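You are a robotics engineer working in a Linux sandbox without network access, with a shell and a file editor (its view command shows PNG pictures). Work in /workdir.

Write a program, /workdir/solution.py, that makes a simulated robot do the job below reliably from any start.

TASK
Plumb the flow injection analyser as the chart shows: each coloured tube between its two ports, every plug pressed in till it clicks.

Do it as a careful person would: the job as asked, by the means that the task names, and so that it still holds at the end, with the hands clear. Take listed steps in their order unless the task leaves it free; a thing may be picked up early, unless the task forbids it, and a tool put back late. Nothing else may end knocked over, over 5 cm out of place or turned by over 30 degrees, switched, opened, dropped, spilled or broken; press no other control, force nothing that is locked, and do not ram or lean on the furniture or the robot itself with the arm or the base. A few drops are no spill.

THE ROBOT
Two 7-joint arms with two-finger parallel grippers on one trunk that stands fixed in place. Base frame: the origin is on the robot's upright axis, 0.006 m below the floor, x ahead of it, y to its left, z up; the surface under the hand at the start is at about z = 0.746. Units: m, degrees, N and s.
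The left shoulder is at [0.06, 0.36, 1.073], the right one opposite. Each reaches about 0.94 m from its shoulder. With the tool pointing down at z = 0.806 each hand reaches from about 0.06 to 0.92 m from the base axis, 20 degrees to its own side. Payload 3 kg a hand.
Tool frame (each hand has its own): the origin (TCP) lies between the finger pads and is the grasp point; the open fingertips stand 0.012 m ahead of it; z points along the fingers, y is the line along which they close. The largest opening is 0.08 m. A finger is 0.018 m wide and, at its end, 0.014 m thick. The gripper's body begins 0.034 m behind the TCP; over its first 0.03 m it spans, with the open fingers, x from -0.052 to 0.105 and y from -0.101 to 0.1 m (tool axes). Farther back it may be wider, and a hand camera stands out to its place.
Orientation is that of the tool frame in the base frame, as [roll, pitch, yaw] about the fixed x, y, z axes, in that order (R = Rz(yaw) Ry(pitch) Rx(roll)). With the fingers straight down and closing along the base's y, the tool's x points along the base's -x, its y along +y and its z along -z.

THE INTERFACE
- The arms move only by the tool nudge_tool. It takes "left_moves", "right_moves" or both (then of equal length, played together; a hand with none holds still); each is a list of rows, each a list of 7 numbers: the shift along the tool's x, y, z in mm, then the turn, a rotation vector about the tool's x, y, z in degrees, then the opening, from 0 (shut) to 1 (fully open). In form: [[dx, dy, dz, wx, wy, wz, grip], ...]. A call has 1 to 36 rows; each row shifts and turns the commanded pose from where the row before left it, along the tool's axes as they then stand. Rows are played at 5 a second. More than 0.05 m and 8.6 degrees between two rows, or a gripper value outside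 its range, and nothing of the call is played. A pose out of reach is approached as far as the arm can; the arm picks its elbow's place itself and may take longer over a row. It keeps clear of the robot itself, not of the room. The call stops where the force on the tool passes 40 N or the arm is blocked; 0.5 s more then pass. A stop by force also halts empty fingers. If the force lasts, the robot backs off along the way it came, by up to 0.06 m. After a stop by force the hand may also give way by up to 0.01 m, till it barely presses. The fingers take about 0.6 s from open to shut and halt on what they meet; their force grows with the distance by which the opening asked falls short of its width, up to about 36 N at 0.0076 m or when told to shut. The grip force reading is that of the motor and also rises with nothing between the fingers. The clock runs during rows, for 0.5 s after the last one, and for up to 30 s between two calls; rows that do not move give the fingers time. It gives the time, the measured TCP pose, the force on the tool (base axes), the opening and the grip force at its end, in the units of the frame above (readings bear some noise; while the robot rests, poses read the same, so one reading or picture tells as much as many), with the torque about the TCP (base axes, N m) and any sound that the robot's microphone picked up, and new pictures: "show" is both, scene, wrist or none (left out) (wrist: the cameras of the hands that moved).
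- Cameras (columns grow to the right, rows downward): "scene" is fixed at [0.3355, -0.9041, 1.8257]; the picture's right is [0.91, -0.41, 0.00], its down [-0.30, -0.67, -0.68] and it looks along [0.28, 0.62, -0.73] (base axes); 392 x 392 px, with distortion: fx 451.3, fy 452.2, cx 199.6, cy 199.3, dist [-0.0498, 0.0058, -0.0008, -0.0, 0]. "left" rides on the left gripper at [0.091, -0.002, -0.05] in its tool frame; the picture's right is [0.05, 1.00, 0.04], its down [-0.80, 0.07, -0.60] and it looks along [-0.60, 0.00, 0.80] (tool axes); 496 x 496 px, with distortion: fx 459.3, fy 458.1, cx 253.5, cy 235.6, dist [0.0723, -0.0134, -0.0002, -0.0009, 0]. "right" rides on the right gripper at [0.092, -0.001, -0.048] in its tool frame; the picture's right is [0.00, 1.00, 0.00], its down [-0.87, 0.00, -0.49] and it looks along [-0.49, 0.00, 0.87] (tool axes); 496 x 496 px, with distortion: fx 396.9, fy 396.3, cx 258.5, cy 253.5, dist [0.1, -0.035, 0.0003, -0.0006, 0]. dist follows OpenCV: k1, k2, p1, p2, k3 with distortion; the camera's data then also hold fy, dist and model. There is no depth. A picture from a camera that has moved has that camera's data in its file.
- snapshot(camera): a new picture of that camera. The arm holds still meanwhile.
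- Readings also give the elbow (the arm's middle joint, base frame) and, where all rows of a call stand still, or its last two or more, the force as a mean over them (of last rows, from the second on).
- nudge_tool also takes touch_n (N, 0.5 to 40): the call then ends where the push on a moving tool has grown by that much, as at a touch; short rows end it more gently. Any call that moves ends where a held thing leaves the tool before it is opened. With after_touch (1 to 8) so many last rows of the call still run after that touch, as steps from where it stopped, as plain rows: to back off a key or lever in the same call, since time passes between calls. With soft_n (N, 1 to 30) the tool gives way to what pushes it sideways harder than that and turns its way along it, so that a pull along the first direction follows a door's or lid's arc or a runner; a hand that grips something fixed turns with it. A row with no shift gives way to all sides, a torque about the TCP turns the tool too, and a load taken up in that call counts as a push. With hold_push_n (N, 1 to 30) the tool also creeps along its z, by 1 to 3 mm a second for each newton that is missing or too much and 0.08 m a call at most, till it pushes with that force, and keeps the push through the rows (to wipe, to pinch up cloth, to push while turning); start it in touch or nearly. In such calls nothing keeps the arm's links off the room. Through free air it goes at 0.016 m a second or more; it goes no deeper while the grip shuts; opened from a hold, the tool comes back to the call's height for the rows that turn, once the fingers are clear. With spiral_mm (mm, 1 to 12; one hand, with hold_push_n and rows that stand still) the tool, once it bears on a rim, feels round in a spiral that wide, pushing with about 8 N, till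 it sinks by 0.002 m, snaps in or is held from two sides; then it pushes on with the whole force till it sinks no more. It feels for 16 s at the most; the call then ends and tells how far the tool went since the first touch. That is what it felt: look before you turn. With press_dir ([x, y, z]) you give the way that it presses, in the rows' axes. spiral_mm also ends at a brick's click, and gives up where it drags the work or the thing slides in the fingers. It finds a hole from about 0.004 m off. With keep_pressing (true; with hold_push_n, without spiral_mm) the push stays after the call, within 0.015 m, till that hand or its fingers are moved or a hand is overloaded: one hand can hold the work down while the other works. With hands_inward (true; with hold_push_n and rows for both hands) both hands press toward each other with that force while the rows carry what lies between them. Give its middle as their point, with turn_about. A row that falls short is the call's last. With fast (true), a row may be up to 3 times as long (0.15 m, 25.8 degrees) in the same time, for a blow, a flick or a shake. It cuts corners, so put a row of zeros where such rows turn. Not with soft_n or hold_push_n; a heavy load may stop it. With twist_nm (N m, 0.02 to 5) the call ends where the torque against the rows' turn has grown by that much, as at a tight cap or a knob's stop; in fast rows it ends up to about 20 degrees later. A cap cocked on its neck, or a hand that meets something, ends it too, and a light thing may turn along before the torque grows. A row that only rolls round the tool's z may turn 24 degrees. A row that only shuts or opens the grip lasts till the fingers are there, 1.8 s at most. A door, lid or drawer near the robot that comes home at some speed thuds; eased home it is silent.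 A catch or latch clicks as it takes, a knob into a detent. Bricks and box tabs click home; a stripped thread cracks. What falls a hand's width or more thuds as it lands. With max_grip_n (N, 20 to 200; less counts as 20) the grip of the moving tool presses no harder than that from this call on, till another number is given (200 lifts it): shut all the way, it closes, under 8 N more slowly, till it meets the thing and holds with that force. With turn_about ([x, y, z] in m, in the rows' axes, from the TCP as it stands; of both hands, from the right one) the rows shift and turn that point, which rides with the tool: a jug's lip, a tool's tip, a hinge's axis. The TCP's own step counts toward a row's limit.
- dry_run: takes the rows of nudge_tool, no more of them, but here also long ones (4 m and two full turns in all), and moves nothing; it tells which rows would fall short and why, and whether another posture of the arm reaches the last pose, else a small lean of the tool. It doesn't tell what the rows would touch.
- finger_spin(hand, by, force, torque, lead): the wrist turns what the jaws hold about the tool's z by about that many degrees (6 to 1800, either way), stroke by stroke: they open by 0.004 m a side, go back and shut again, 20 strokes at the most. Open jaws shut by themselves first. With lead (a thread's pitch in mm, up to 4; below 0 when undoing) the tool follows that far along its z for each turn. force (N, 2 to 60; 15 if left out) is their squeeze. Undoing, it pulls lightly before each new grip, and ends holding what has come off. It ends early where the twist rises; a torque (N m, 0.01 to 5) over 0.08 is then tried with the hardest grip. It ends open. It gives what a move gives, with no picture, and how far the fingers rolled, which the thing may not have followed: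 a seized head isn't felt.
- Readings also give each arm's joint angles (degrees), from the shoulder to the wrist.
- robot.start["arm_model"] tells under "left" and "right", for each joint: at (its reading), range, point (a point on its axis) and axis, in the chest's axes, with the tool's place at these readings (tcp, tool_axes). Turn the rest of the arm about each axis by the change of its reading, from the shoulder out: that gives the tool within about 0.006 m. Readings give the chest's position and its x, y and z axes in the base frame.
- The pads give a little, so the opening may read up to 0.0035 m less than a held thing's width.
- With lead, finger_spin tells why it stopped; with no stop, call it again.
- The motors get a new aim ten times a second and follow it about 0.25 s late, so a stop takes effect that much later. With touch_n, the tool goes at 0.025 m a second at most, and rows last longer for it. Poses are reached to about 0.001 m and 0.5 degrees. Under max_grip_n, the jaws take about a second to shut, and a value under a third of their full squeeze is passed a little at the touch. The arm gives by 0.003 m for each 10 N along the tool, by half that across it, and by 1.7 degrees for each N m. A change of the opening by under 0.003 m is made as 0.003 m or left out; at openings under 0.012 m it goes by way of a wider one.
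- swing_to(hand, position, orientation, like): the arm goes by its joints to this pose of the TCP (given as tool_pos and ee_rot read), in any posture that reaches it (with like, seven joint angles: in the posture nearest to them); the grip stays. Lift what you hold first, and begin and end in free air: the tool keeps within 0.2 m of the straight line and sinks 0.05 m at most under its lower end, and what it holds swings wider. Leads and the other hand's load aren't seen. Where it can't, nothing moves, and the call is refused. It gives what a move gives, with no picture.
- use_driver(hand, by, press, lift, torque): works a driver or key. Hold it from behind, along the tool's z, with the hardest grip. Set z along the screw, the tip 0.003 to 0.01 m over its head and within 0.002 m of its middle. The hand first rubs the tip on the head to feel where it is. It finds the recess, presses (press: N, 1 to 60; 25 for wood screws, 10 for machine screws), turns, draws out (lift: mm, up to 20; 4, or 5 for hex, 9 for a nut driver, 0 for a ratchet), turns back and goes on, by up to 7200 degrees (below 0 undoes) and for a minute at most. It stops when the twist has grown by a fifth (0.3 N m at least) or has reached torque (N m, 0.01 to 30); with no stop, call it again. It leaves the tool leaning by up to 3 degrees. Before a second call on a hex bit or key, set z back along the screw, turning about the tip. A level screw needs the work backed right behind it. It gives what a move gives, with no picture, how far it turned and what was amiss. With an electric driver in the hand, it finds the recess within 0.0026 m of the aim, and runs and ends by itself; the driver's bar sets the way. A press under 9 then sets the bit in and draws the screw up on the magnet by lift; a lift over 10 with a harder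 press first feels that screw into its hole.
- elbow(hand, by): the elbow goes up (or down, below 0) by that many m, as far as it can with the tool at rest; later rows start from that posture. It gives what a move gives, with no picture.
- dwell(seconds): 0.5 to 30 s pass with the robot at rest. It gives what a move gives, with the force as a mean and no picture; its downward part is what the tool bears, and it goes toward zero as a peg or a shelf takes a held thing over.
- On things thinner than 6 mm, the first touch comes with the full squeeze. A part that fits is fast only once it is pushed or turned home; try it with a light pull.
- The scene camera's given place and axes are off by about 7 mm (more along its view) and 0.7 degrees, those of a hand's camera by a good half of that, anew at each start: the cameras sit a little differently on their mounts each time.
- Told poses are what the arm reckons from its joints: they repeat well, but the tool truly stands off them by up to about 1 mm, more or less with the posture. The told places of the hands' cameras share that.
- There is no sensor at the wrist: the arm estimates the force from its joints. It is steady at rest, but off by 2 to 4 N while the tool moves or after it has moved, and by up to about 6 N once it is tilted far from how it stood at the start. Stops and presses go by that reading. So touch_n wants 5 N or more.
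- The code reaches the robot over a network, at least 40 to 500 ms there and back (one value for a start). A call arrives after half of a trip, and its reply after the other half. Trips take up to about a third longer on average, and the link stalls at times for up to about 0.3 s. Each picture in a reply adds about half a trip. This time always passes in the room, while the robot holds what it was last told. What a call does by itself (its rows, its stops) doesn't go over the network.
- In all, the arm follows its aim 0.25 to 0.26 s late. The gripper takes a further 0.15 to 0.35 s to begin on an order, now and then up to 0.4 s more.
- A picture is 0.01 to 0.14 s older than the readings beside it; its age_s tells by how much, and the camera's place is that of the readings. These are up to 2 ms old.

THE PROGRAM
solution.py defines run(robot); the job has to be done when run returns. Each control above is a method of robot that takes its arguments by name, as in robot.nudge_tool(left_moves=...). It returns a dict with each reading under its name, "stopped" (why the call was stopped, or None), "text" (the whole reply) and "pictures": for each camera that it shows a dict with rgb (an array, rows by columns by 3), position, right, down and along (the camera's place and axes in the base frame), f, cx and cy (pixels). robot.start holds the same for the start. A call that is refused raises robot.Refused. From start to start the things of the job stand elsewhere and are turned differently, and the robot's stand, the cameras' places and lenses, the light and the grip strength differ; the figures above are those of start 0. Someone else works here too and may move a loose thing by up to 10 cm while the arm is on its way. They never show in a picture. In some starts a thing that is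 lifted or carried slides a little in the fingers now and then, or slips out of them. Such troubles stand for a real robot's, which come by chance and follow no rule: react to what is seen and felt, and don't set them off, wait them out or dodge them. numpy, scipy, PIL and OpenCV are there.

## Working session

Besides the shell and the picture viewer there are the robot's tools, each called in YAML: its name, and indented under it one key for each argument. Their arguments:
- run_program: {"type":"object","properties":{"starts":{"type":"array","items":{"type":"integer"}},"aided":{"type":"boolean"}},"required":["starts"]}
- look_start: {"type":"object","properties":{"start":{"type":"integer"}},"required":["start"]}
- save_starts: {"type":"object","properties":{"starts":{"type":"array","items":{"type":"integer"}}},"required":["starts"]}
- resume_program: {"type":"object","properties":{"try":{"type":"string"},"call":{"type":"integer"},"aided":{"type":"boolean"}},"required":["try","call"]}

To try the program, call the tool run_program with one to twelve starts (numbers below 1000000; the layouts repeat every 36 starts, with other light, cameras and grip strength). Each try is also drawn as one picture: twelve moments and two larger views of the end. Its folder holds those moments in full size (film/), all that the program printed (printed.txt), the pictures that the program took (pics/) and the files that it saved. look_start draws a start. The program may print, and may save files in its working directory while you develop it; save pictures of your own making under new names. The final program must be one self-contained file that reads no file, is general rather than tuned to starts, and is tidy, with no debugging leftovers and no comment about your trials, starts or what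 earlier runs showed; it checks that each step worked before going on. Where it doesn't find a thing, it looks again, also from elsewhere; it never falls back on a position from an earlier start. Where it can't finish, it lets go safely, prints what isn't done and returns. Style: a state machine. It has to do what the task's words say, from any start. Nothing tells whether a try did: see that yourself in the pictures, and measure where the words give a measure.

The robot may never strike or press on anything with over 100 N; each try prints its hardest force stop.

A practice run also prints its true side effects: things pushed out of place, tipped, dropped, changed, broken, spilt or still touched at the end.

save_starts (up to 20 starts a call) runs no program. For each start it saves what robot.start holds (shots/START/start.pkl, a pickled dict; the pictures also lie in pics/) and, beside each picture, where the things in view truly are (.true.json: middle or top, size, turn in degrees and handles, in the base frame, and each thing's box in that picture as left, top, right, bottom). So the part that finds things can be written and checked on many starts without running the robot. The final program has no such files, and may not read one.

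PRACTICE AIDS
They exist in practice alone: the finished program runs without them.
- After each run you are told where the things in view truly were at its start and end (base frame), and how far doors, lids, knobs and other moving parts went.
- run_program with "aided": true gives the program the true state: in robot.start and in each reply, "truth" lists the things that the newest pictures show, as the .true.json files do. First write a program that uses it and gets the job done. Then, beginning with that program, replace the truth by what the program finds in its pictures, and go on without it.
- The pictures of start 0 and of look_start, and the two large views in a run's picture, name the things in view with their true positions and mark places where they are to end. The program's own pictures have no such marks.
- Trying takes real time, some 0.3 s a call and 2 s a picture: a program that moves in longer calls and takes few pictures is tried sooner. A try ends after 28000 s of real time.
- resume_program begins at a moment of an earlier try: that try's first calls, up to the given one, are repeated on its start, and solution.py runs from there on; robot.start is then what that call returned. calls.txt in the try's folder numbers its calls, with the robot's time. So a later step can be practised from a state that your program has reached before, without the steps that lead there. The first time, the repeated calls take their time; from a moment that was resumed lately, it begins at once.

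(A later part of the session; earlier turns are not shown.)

View /workdir/v/a.png

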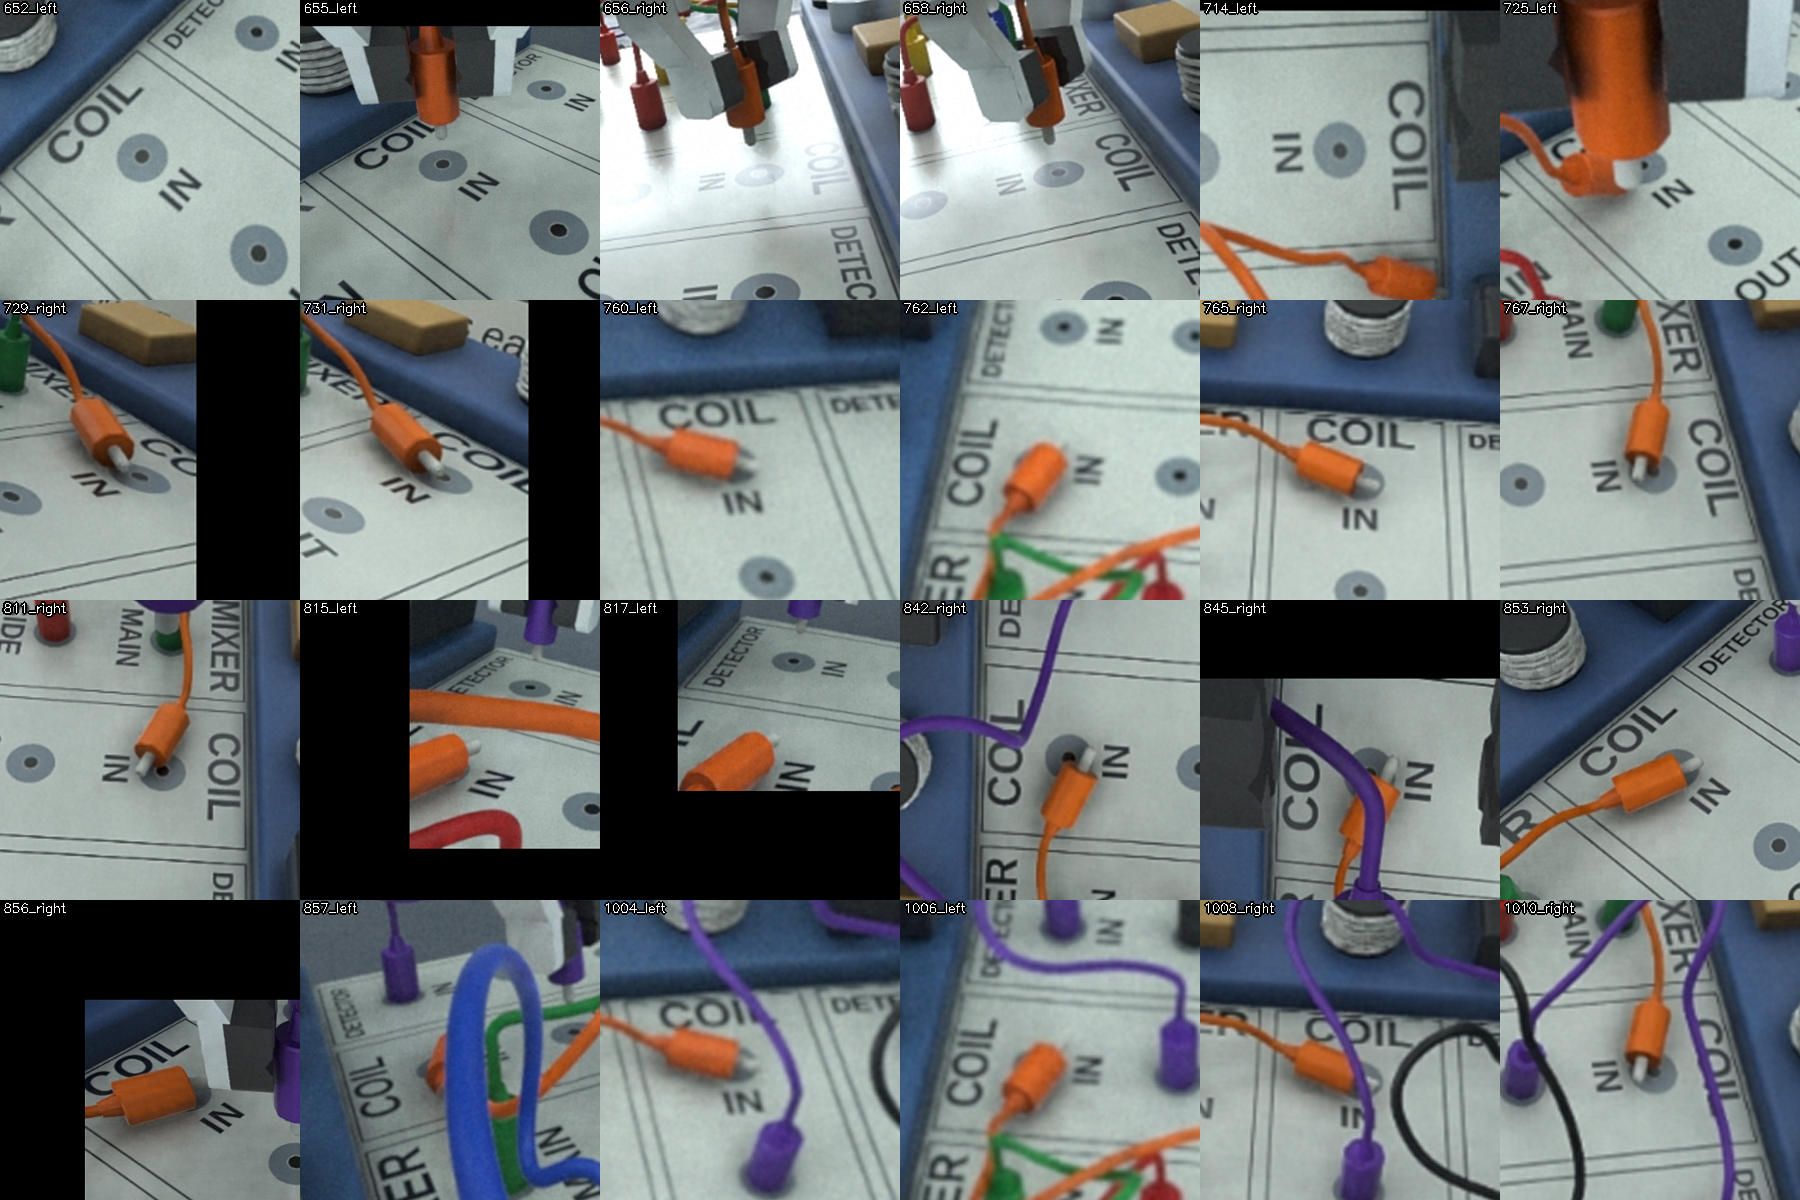

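View /workdir/v/e0.png

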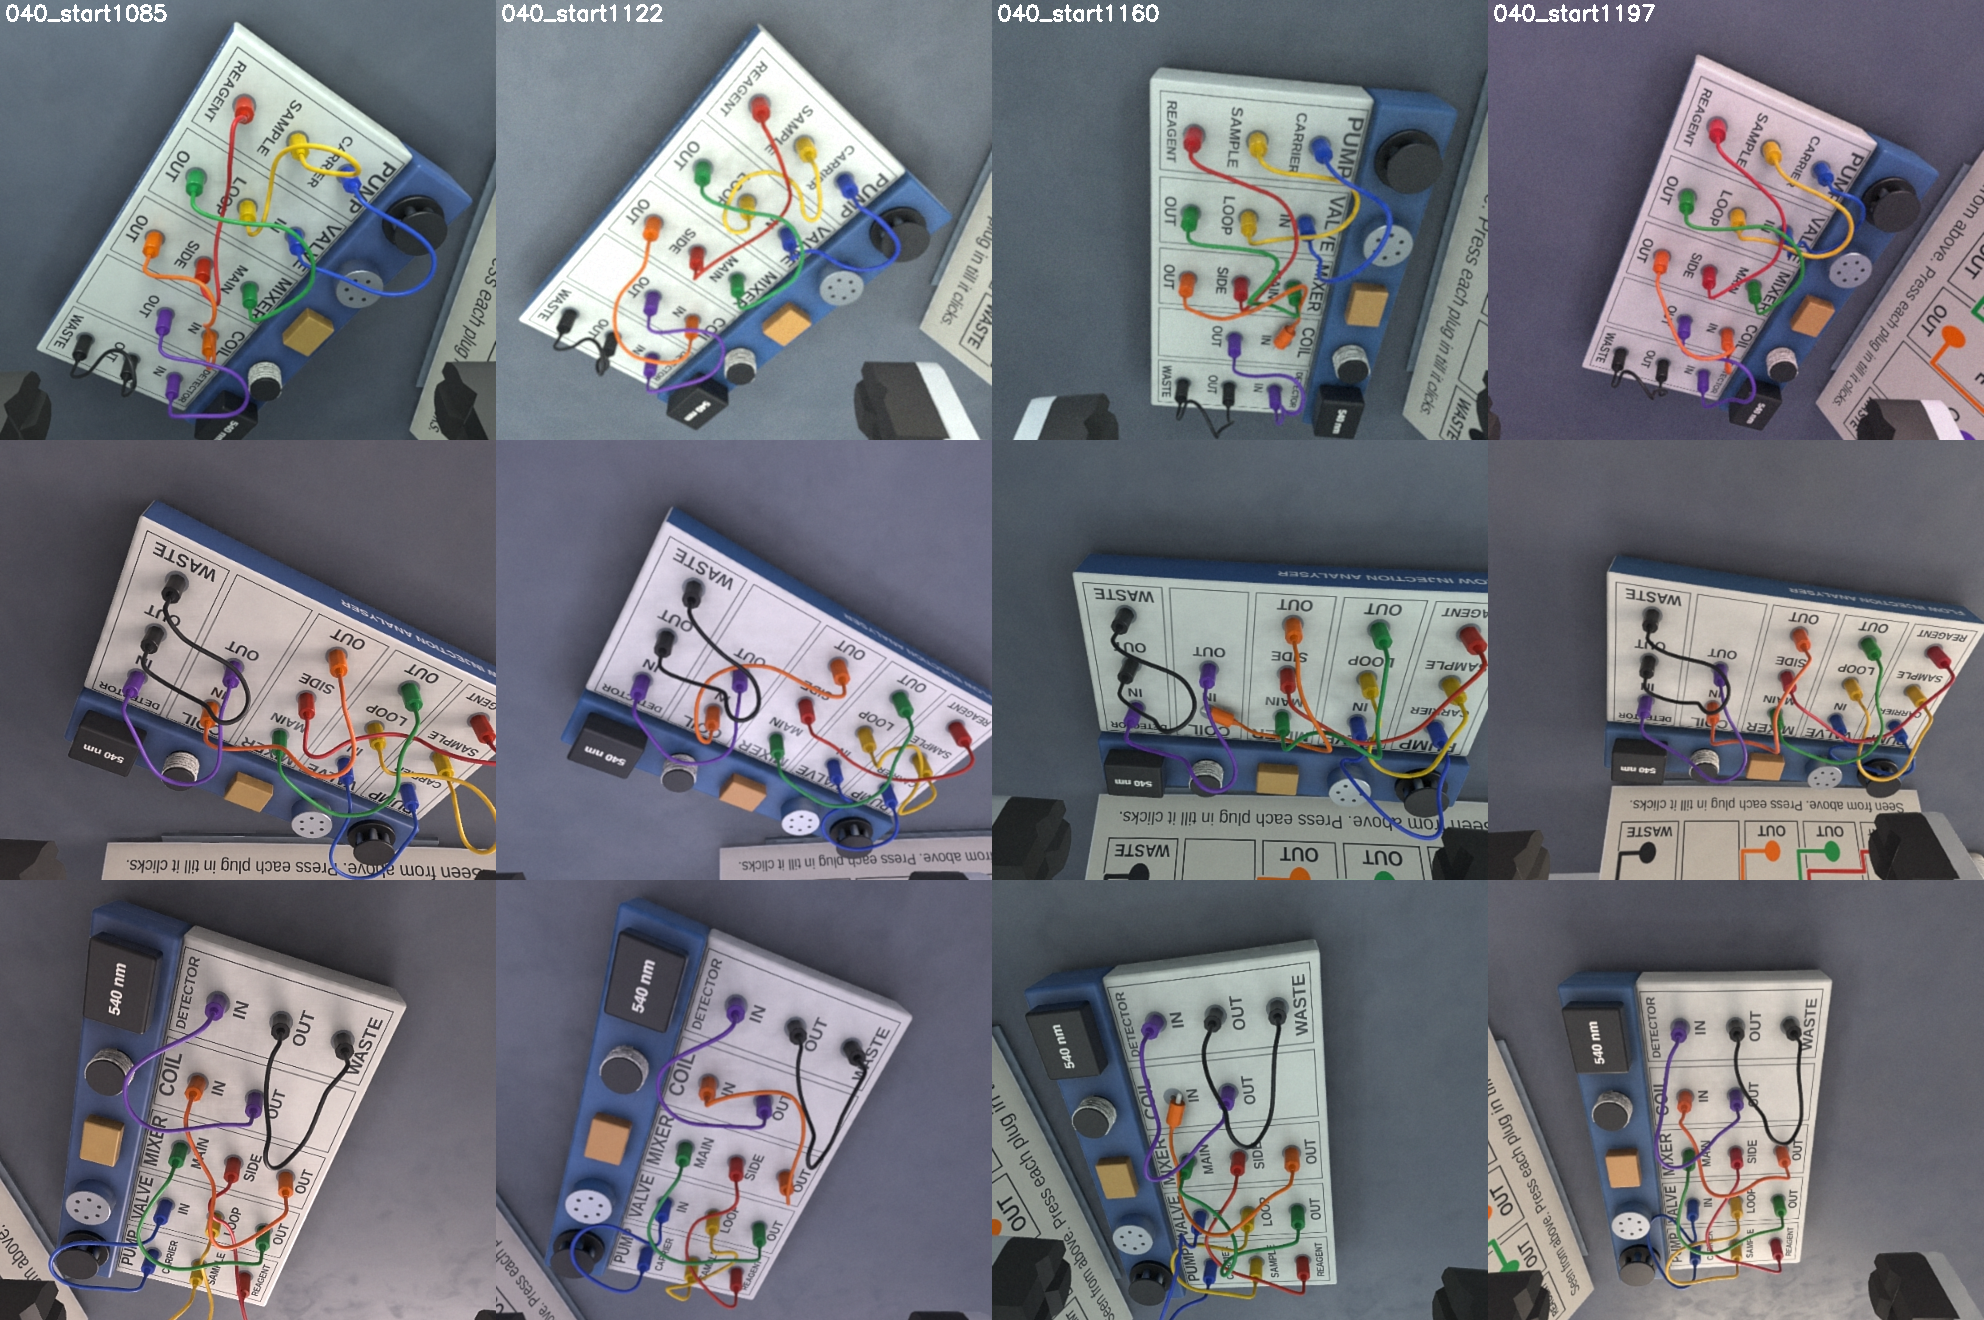

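View /workdir/v/e1.png

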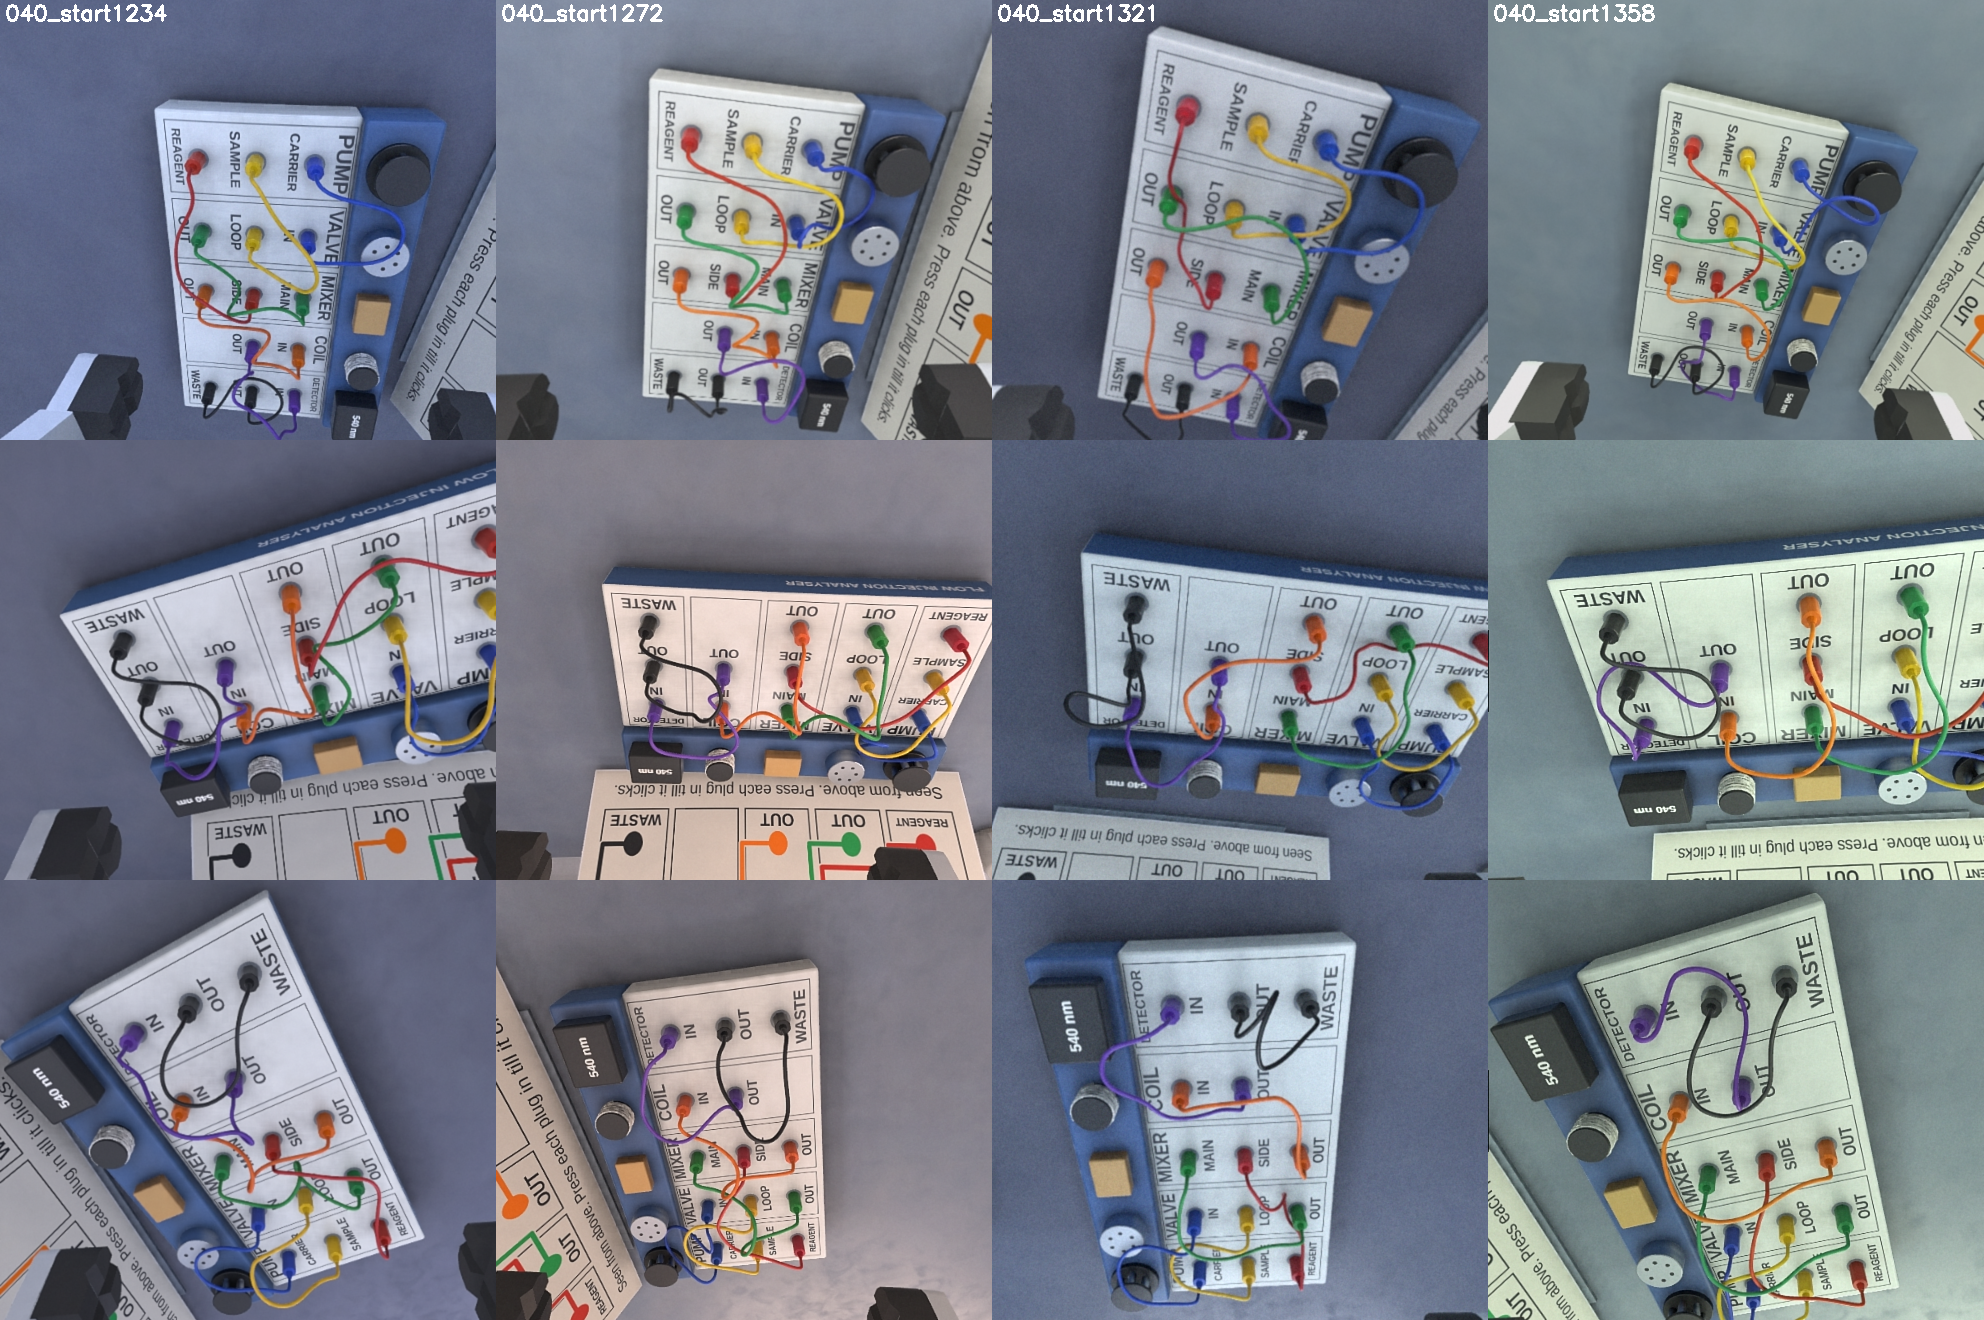

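View /workdir/v/e2.png

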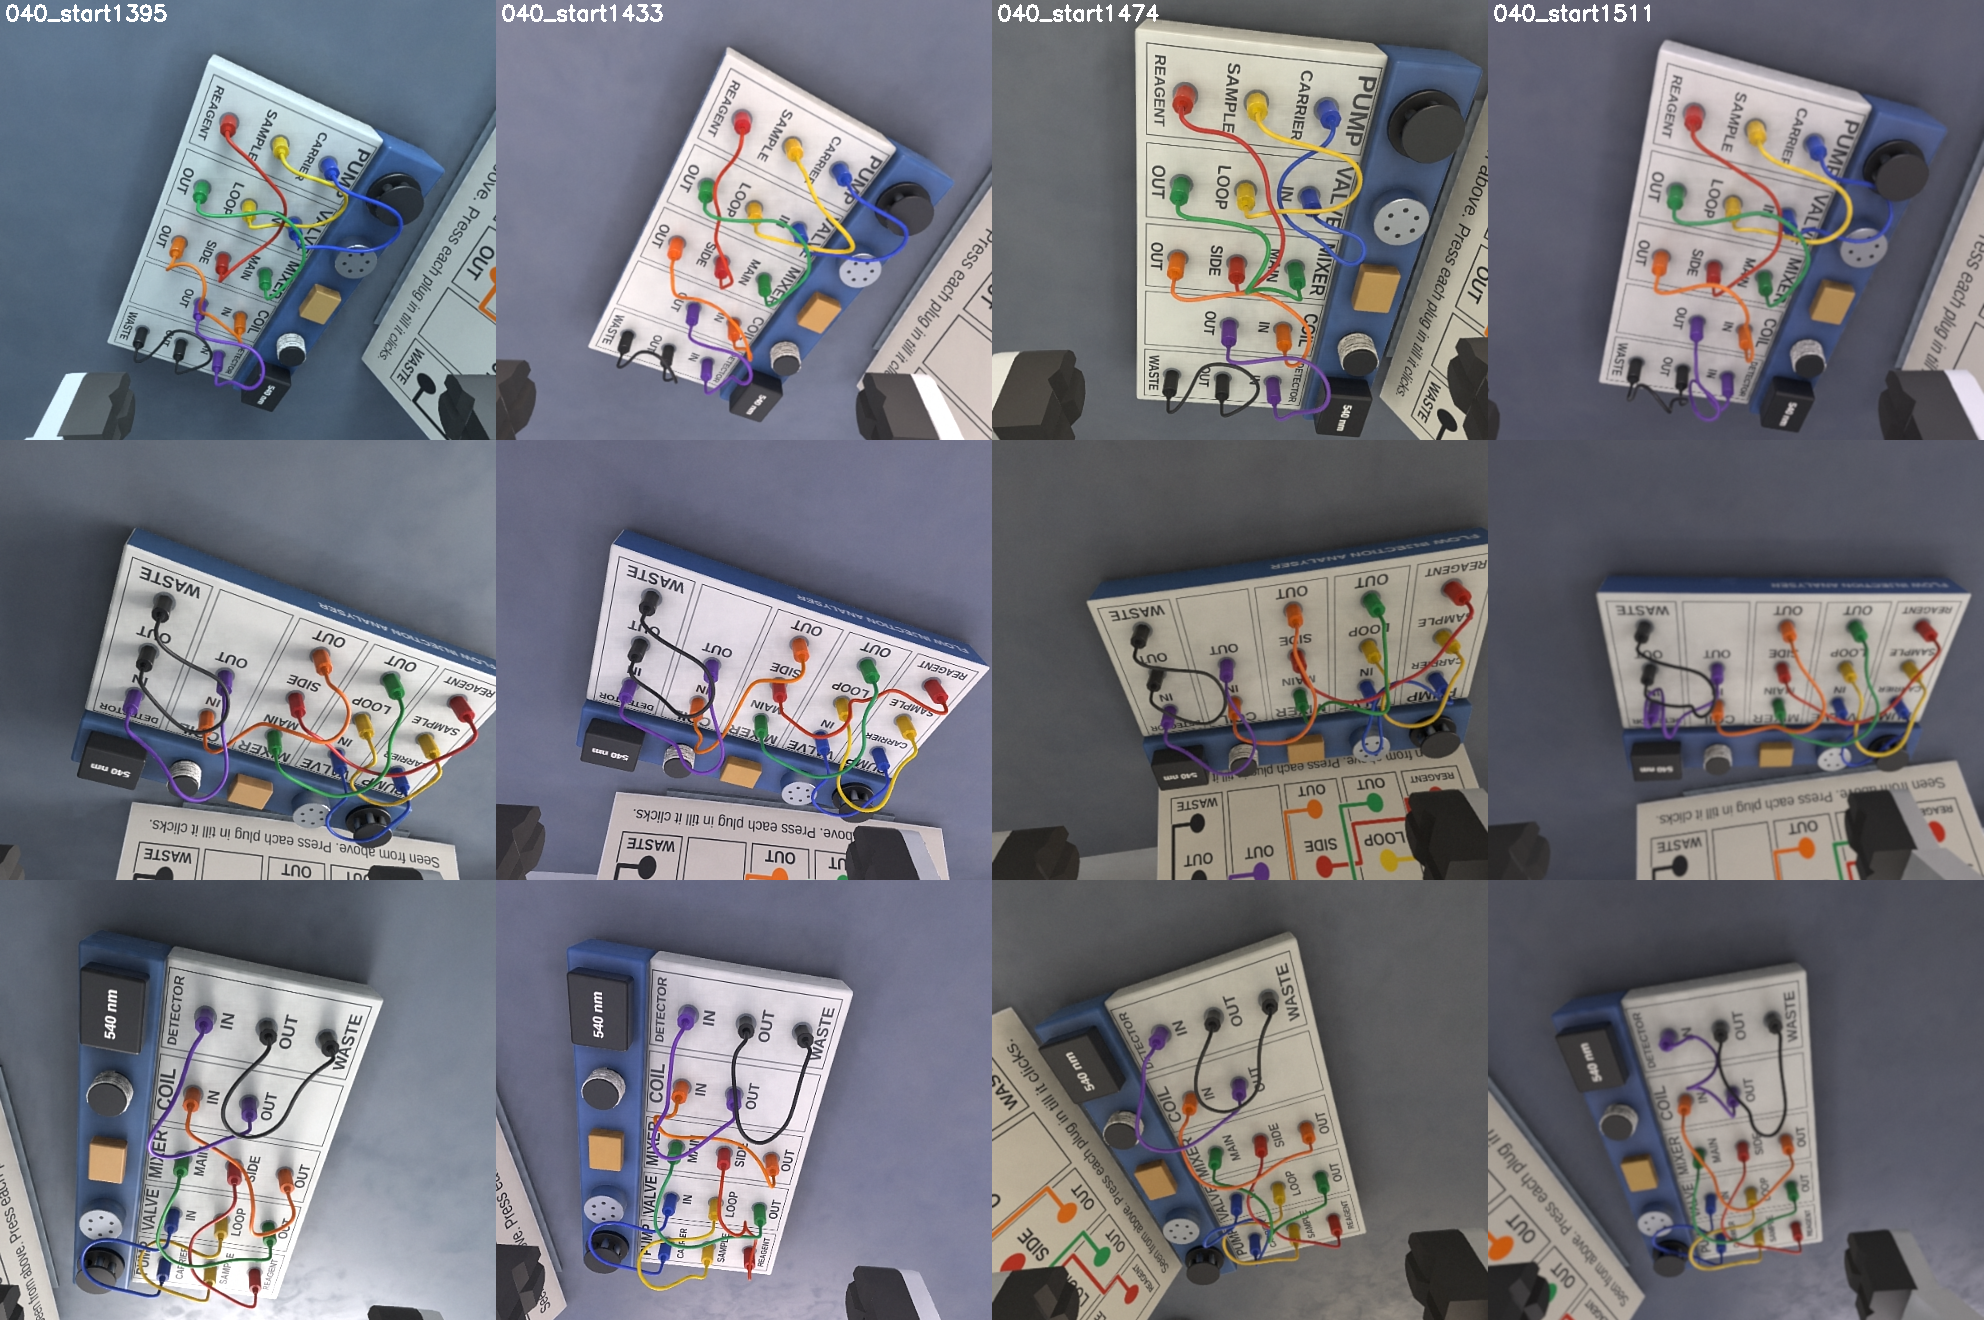

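```bash
cd /workdir && ls && wc -l src/*.py && grep -n "class \|def " src/*.py | head -250
```

```text
build.py
e1.py
e2.py
e3.py
e4.py
ed.py
fake.py
fin.py
fin2.py
fk.sh
fl.py
fs.sh
hv.py
lg.py
me.py
mf.py
mont.py
mp.py
mr.py
mv.py
mz.py
off.py
old
pd.py
pics
pr.py
pv.py
runs
see.py
sheet.py
shots
solution.py
sq.py
src
start0
t1.py
t2.py
t27.py
t3.py
t32.py
t_an.py
t_anc.py
t_b.py
t_b1.py
t_b2.py
t_comp.py
t_cr2.py
t_cross.py
t_dims.py
t_emp.py
t_gap.py
t_grip.py
t_h2.py
t_hang.py
t_ho.py
t_hook.py
t_kin.py
t_lay.py
t_le.py
t_lu.py
t_lying.py
t_mir.py
t_mir2.py
t_null.py
t_ob.py
t_panel.py
t_peek.py
t_pinch.py
t_pk.py
t_plan.py
t_por.py
t_por2.py
t_pr4.py
t_pr5.py
t_pr6.py
t_press.py
t_press2.py
t_press3.py
t_reg.py
t_rf0.py
t_sh.py
t_sp.py
t_tail.py
t_tail2.py
t_trk.py
t_v.py
t_veil.py
t_veil2.py
t_veil3.py
t_way.py
t_z.py
t_z2.py
tab.py
th.py
tl.py
to.py
tp.py
tq.py
tr.py
tv.py
v
vl.py
why.py
x1.py
x2.py
x3.py
x4.py
x5.py
x6.py
x7.py
   168 src/a_base.py
   170 src/b_panel.py
    88 src/c_colour.py
   365 src/d_plug.py
    78 src/e_kin.py
    97 src/f_body.py
   256 src/g_rig.py
   166 src/h_plan.py
   840 src/i_job.py
   108 src/z_debug.py
  2336 total
src/a_base.py:5:in line with its fingers, and presses it home. A state machine (class Job) picks
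src/a_base.py:32:def unit(v):
src/a_base.py:37:def norm(v):
src/a_base.py:41:def turn(axis, degrees):
src/a_base.py:45:def heading(degrees):
src/a_base.py:49:def bearing(v):
src/a_base.py:53:def wrap(degrees):
src/a_base.py:57:def angle_between(a, b):
src/a_base.py:61:def frame(z, x):
src/a_base.py:68:def fingers_down(yaw, tilt=0.0):
src/a_base.py:73:class Pose(namedtuple("Pose", "p R")):
src/a_base.py:76:    def out(self, points):
src/a_base.py:79:    def into(self, points):
src/a_base.py:82:    def shifted(self, by):
src/a_base.py:85:    def backed(self, by):
src/a_base.py:88:    def at_height(self, z):
src/a_base.py:91:    def turned(self, axis, degrees):
src/a_base.py:95:    def then(self, local):
src/a_base.py:98:    def inverse(self):
src/a_base.py:101:    def step_to(self, other):
src/a_base.py:110:class View:
src/a_base.py:113:    def __init__(self, picture, hand, fix, bodies=()):
src/a_base.py:123:    def correct(self, fix):
src/a_base.py:126:    def project(self, points):
src/a_base.py:138:    def shows(self, points, margin=2.0):
src/a_base.py:143:    def rays(self, pixels):
src/a_base.py:148:    def onto(self, pixels, z):
src/a_base.py:153:    def sample(self, points, image=None):
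src/a_base.py:160:def level_grid(x_range, y_range, z, step):
src/a_base.py:165:def peaks(score, floor, size):
src/b_panel.py:12:class Panel:
src/b_panel.py:15:    def __init__(self, values):
src/b_panel.py:24:    def port(self, port):
src/b_panel.py:27:    def covers(self, points):
src/b_panel.py:31:def ring_match(view, grid, step, scale):
src/b_panel.py:40:def find_rings(view, grid, scale):
src/b_panel.py:45:def fit_pattern(marks, pitch, slack):
src/b_panel.py:65:def find_panel(views, z):
src/b_panel.py:71:def sight_port(view, place, scale, reach=0.004, floor=0.85):
src/b_panel.py:86:def printing(view, pose, half):
src/b_panel.py:94:def recognise(view, panel, known):
src/b_panel.py:109:def track(view, panel, ports):
src/b_panel.py:116:    def matches(shift):
src/b_panel.py:130:def anchor(view, panel, ports):
src/b_panel.py:140:def calibrate(views, panel):
src/b_panel.py:153:    def unpack(x):
src/b_panel.py:156:    def misses(x):
src/c_colour.py:15:def chroma(rgb):
src/c_colour.py:20:class Palette:
src/c_colour.py:23:    def __init__(self, views, panel):
src/c_colour.py:31:    def likeness(self, rgb, colour, level):
src/c_colour.py:50:def chart_pose(middle, yaw):
src/c_colour.py:55:def read_chart(view, palette, panel):
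src/c_colour.py:81:    def standing(x):
src/d_plug.py:15:def outline_marks():
src/d_plug.py:31:class Witness:
src/d_plug.py:34:    def __init__(self, view, palette, colour, scale):
src/d_plug.py:40:    def blobs(self, distance):
src/d_plug.py:46:    def standing(self, place):
src/d_plug.py:52:    def outline(self, middles, axes, marks=MARKS):
src/d_plug.py:64:    def weights(self, middle, axis):
src/d_plug.py:78:    def across(self, places, outward, blur, rim=0.0, on_tip=ON_TIP):
src/d_plug.py:87:    def on_body(self, inner, outer, contrast, tint):
src/d_plug.py:92:    def near_rim(self, middles, axes, face, blur, rim=0.0):
src/d_plug.py:97:    def judge(self, middles, axes, blur):
src/d_plug.py:107:    def tail(self, plug):
src/d_plug.py:118:    def screened(self, place):
src/d_plug.py:123:    def pixels(self, plug):
src/d_plug.py:126:    def edges(self, plug, reach):
src/d_plug.py:141:class GlossWitness(Witness):
src/d_plug.py:144:    def judge(self, middles, axes, blur):
src/d_plug.py:150:class PortWitness(Witness):
src/d_plug.py:153:    def __init__(self, view, palette, colour, scale, others):
src/d_plug.py:159:    def weights(self, middle, axis):
src/d_plug.py:164:class AirWitness(Witness):
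src/d_plug.py:167:    def on_body(self, inner, outer, contrast, tint):
src/d_plug.py:173:    def judge(self, middles, axes, blur):
src/d_plug.py:184:def way_round(witnesses, plug):
src/d_plug.py:189:def fit_plug(witnesses, guess, spread, seeds=1):
src/d_plug.py:202:    def poses(u):
src/d_plug.py:206:    def judge(u, about, blur):
src/d_plug.py:217:    def refine(mean):
src/d_plug.py:238:def sharpen(witnesses, plug, slack):
src/d_plug.py:240:    def posed(x):
src/d_plug.py:243:    def misses(x):
src/d_plug.py:257:def locate(witnesses, guess, spreads, slack):
src/d_plug.py:265:def find_lying(witness, panel, screens, decoys):
src/d_plug.py:297:def find_hanging(witnesses, holder, hang):
src/d_plug.py:310:    def in_the_open(place):
src/d_plug.py:314:    def merit(fit):
src/d_plug.py:330:def find_crossing(witnesses, port, plug):
src/d_plug.py:347:def trace_tube(witness, plug, length):
src/e_kin.py:6:class Chain:
src/e_kin.py:9:    def __init__(self, model, chest, side, camera):
src/e_kin.py:18:    def forward(self, joints):
src/e_kin.py:30:    def solve(self, pose, joints, tidy=False):
src/e_kin.py:46:    def reach(self, pose):
src/e_kin.py:54:    def ease(self, joints):
src/e_kin.py:60:    def yaw(self, pose):
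src/e_kin.py:69:    def way(self, a, b, parts):
src/f_body.py:6:def box_edges(low, high, step=0.009):
src/f_body.py:16:class Body:
src/f_body.py:19:    def __init__(self, pose, boxes=(), balls=(), edges=()):
src/f_body.py:29:    def block(cls, pose, low, high):
src/f_body.py:32:    def clearance(self, balls):
src/f_body.py:42:    def gap(self, other):
src/f_body.py:47:    def hides(self, eye, points, which=slice(None)):
src/f_body.py:60:def fingertips_height(tool):
src/f_body.py:65:def hand_shape(opening_mm, camera_mm, fingers):
src/f_body.py:81:def arm_body(chain, joints, tool, opening, fingers=True):
src/g_rig.py:4:class Setback(Exception):
src/g_rig.py:8:class BadGrip(Setback):
src/g_rig.py:21:class Rig:
src/g_rig.py:24:    def __init__(self, robot):
src/g_rig.py:40:    def call(self, control, **arguments):
src/g_rig.py:50:    def pose(self, hand):
src/g_rig.py:54:    def joints(self, hand):
src/g_rig.py:57:    def stance(self):
src/g_rig.py:60:    def width(self, hand):
src/g_rig.py:63:    def force(self, hand):
src/g_rig.py:66:    def look(self, hand):
src/g_rig.py:70:    def aimed(self, hand, target, yaw, lean, distance):
src/g_rig.py:78:    def body(self, hand, pose, joints):
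src/g_rig.py:81:    def gaps(self, bodies, moving):
src/g_rig.py:89:    def strain(self, poses, opening=AJAR, fingers=True):
src/g_rig.py:105:    def cheapest(self, options, strain):
src/g_rig.py:118:    def paths(self, poses, goals, pace):
src/g_rig.py:130:    def foresee(self, stance, goals, pace, allowed=None):
src/g_rig.py:148:        def gaps(at):
src/g_rig.py:155:    def settled(self, stance):
src/g_rig.py:167:    def varied(self, via, ends, size):
src/g_rig.py:178:    def find_way(self, vias, goals, allowed):
src/g_rig.py:196:    def play(self, steps, **options):
src/g_rig.py:207:    def jaws(self, hand, opening):
src/g_rig.py:211:    def shift(self, hand, by, pace, **options):
src/g_rig.py:217:    def follow(self, goals, pace, **options):
src/g_rig.py:226:    def settle(self):
src/g_rig.py:236:    def go(self, *choices, pace=STEADY, **options):
src/g_rig.py:243:    def move(self, hand, pose, pace=SLOW, **options):
src/g_rig.py:246:    def travel(self, goals, height=0.0, vias=None, allowed=None):
src/h_plan.py:6:def analyser_parts(panel):
src/h_plan.py:16:def find_standing(view, table, known):
src/h_plan.py:46:def rear_grip(slant):
src/h_plan.py:52:def cross_grip(along, slant, depth=0.006):
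src/h_plan.py:57:def front_grip(slant, scale):
src/h_plan.py:61:def slant_of(grip):
src/h_plan.py:66:def outlet(hold):
src/h_plan.py:71:def levelled(plug):
src/h_plan.py:75:class Planner:
src/h_plan.py:78:    def __init__(self, rig, panel, plugged):
src/h_plan.py:83:    def seated(self, port, yaw):
src/h_plan.py:87:    def seat(self, fitter, port, facing, coming=None):
src/h_plan.py:100:    def blindness(self, fitter, pressing, watching):
src/h_plan.py:110:    def meeting(self, fitter, helper_grip, slant, port=None, pressing=None):
src/h_plan.py:125:        def strain(option):
src/h_plan.py:138:    def lookout(self, fitter, pressing):
src/h_plan.py:150:    def link(self, fitter, ports):
src/i_job.py:21:class Job:
src/i_job.py:24:    def __init__(self, robot):
src/i_job.py:34:    def run(self):
src/i_job.py:39:    def step(self, state):
src/i_job.py:54:    def cruise(self):
src/i_job.py:58:    def rest(self, hand):
src/i_job.py:61:    def witness(self, view, colour=None, kind=Witness):
src/i_job.py:64:    def held_plug(self, hand):
src/i_job.py:67:    def grips(self, hand, hold):
src/i_job.py:73:    def check_grips(self):
src/i_job.py:77:    def measure_grip(self, hand, views, slack=0.0007, kinds=(Witness,)):
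src/i_job.py:88:    def close_on(self, hand, hold):
src/i_job.py:94:    def let_go(self, hand, opening):
src/i_job.py:98:    def withdraw(self, hand):
src/i_job.py:108:    def carry(self, goals, vias=None):
src/i_job.py:113:        def excess(poses):
src/i_job.py:127:    def view_of(self, hand, target, yaw, lean, distance):
src/i_job.py:139:    def overviews(self, x, y, lean, distance):
src/i_job.py:146:    def lying_plugs(self, witness, decoys=()):
src/i_job.py:150:    def note_lying(self, views):
src/i_job.py:158:    def unfinished(self):
src/i_job.py:161:    def free_ports(self):
src/i_job.py:164:    def plugged_places(self):
src/i_job.py:168:    def planner(self):
src/i_job.py:171:    def set_panel(self, panel):
src/i_job.py:175:    def follow_panel(self, view):
src/i_job.py:181:    def survey(self):
src/i_job.py:207:    def study_chart(self):
src/i_job.py:227:    def search(self):
src/i_job.py:236:    def inspect(self):
src/i_job.py:253:    def waiting(self):
src/i_job.py:256:    def next_tube(self):
src/i_job.py:269:    def rear_slant(self, hold, plan):
src/i_job.py:274:    def can_offer(self, hand, hold, plan):
src/i_job.py:279:    def best_plan(self, hand, hold):
src/i_job.py:281:        def cost(plan):
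src/i_job.py:289:    def choose(self):
src/i_job.py:310:    def take_stock(self):
src/i_job.py:336:    def grasps(self, witness, plugs):
src/i_job.py:353:    def landing(self, place, hold):
src/i_job.py:359:    def clutter(self, witness):
src/i_job.py:366:    def best_grasp(self, witness, plugs):
src/i_job.py:373:        def strain(option):
src/i_job.py:387:    def pick(self):
src/i_job.py:434:    def catch(self):
src/i_job.py:462:    def plan_catch(self, holder, hanging, ready, grip):
src/i_job.py:483:    def sight_hanging(self, hand, near, guess):
src/i_job.py:497:    def side_by_side(self, holder, wanted):
src/i_job.py:511:    def change_hands(self):
src/i_job.py:531:    def hand_over(self):
src/i_job.py:562:    def sight_offered(self, views, planned):
src/i_job.py:575:    def pressing(self, seat):
src/i_job.py:579:    def over_port(self, height):
src/i_job.py:583:    def tip_to_port(self):
src/i_job.py:587:    def fingers_near_panel(self):
src/i_job.py:590:    def take_seat(self, helping):
src/i_job.py:595:        def strain(seat):
src/i_job.py:608:    def come_down(self, helper_pose):
src/i_job.py:620:    def bring_first(self):
src/i_job.py:630:    def bring_second(self):
src/i_job.py:647:    def peek(self):
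src/i_job.py:660:    def line_up(self):
src/i_job.py:683:    def brush(self):
src/i_job.py:690:        def stroke(reach, height):
src/i_job.py:702:    def press(self):
src/i_job.py:724:    def draw_back(self):
src/i_job.py:738:    def release(self):
src/i_job.py:747:    def rise(self):
src/i_job.py:773:    def unplug(self):
src/i_job.py:801:    def put_down(self):
src/i_job.py:822:    def finish(self):
src/i_job.py:839:def run(robot):
src/z_debug.py:8:def log(*a):
src/z_debug.py:10:def print(*a):
src/z_debug.py:13:class _P(pickle.Pickler):
src/z_debug.py:14:    def persistent_id(self, o):
src/z_debug.py:17:class _U(pickle.Unpickler):
src/z_debug.py:18:    def persistent_load(self, n): return D['robot'] if n == '_robot' else globals()[n]
src/z_debug.py:19:def dump(o, f):
src/z_debug.py:22:def call(self, control, **kw):
src/z_debug.py:33:def look(self, hand):
src/z_debug.py:41:def note(kind, ws, guess, r, **more):
src/z_debug.py:50:def fit_plug(ws, guess, spread, seeds=1):
src/z_debug.py:54:def locate(ws, guess, spreads, slack):
src/z_debug.py:56:def find_hanging(ws, top, hang):
src/z_debug.py:58:def find_lying(w, *a):
src/z_debug.py:64:def anchor(v, *a):
src/z_debug.py:66:def track(v, p, *a):
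src/z_debug.py:71:def play(self, steps, **k):
src/z_debug.py:77:def follow(self, goals, pace, **k):
src/z_debug.py:82:def step(self, state):
src/z_debug.py:93:def run(robot):
```

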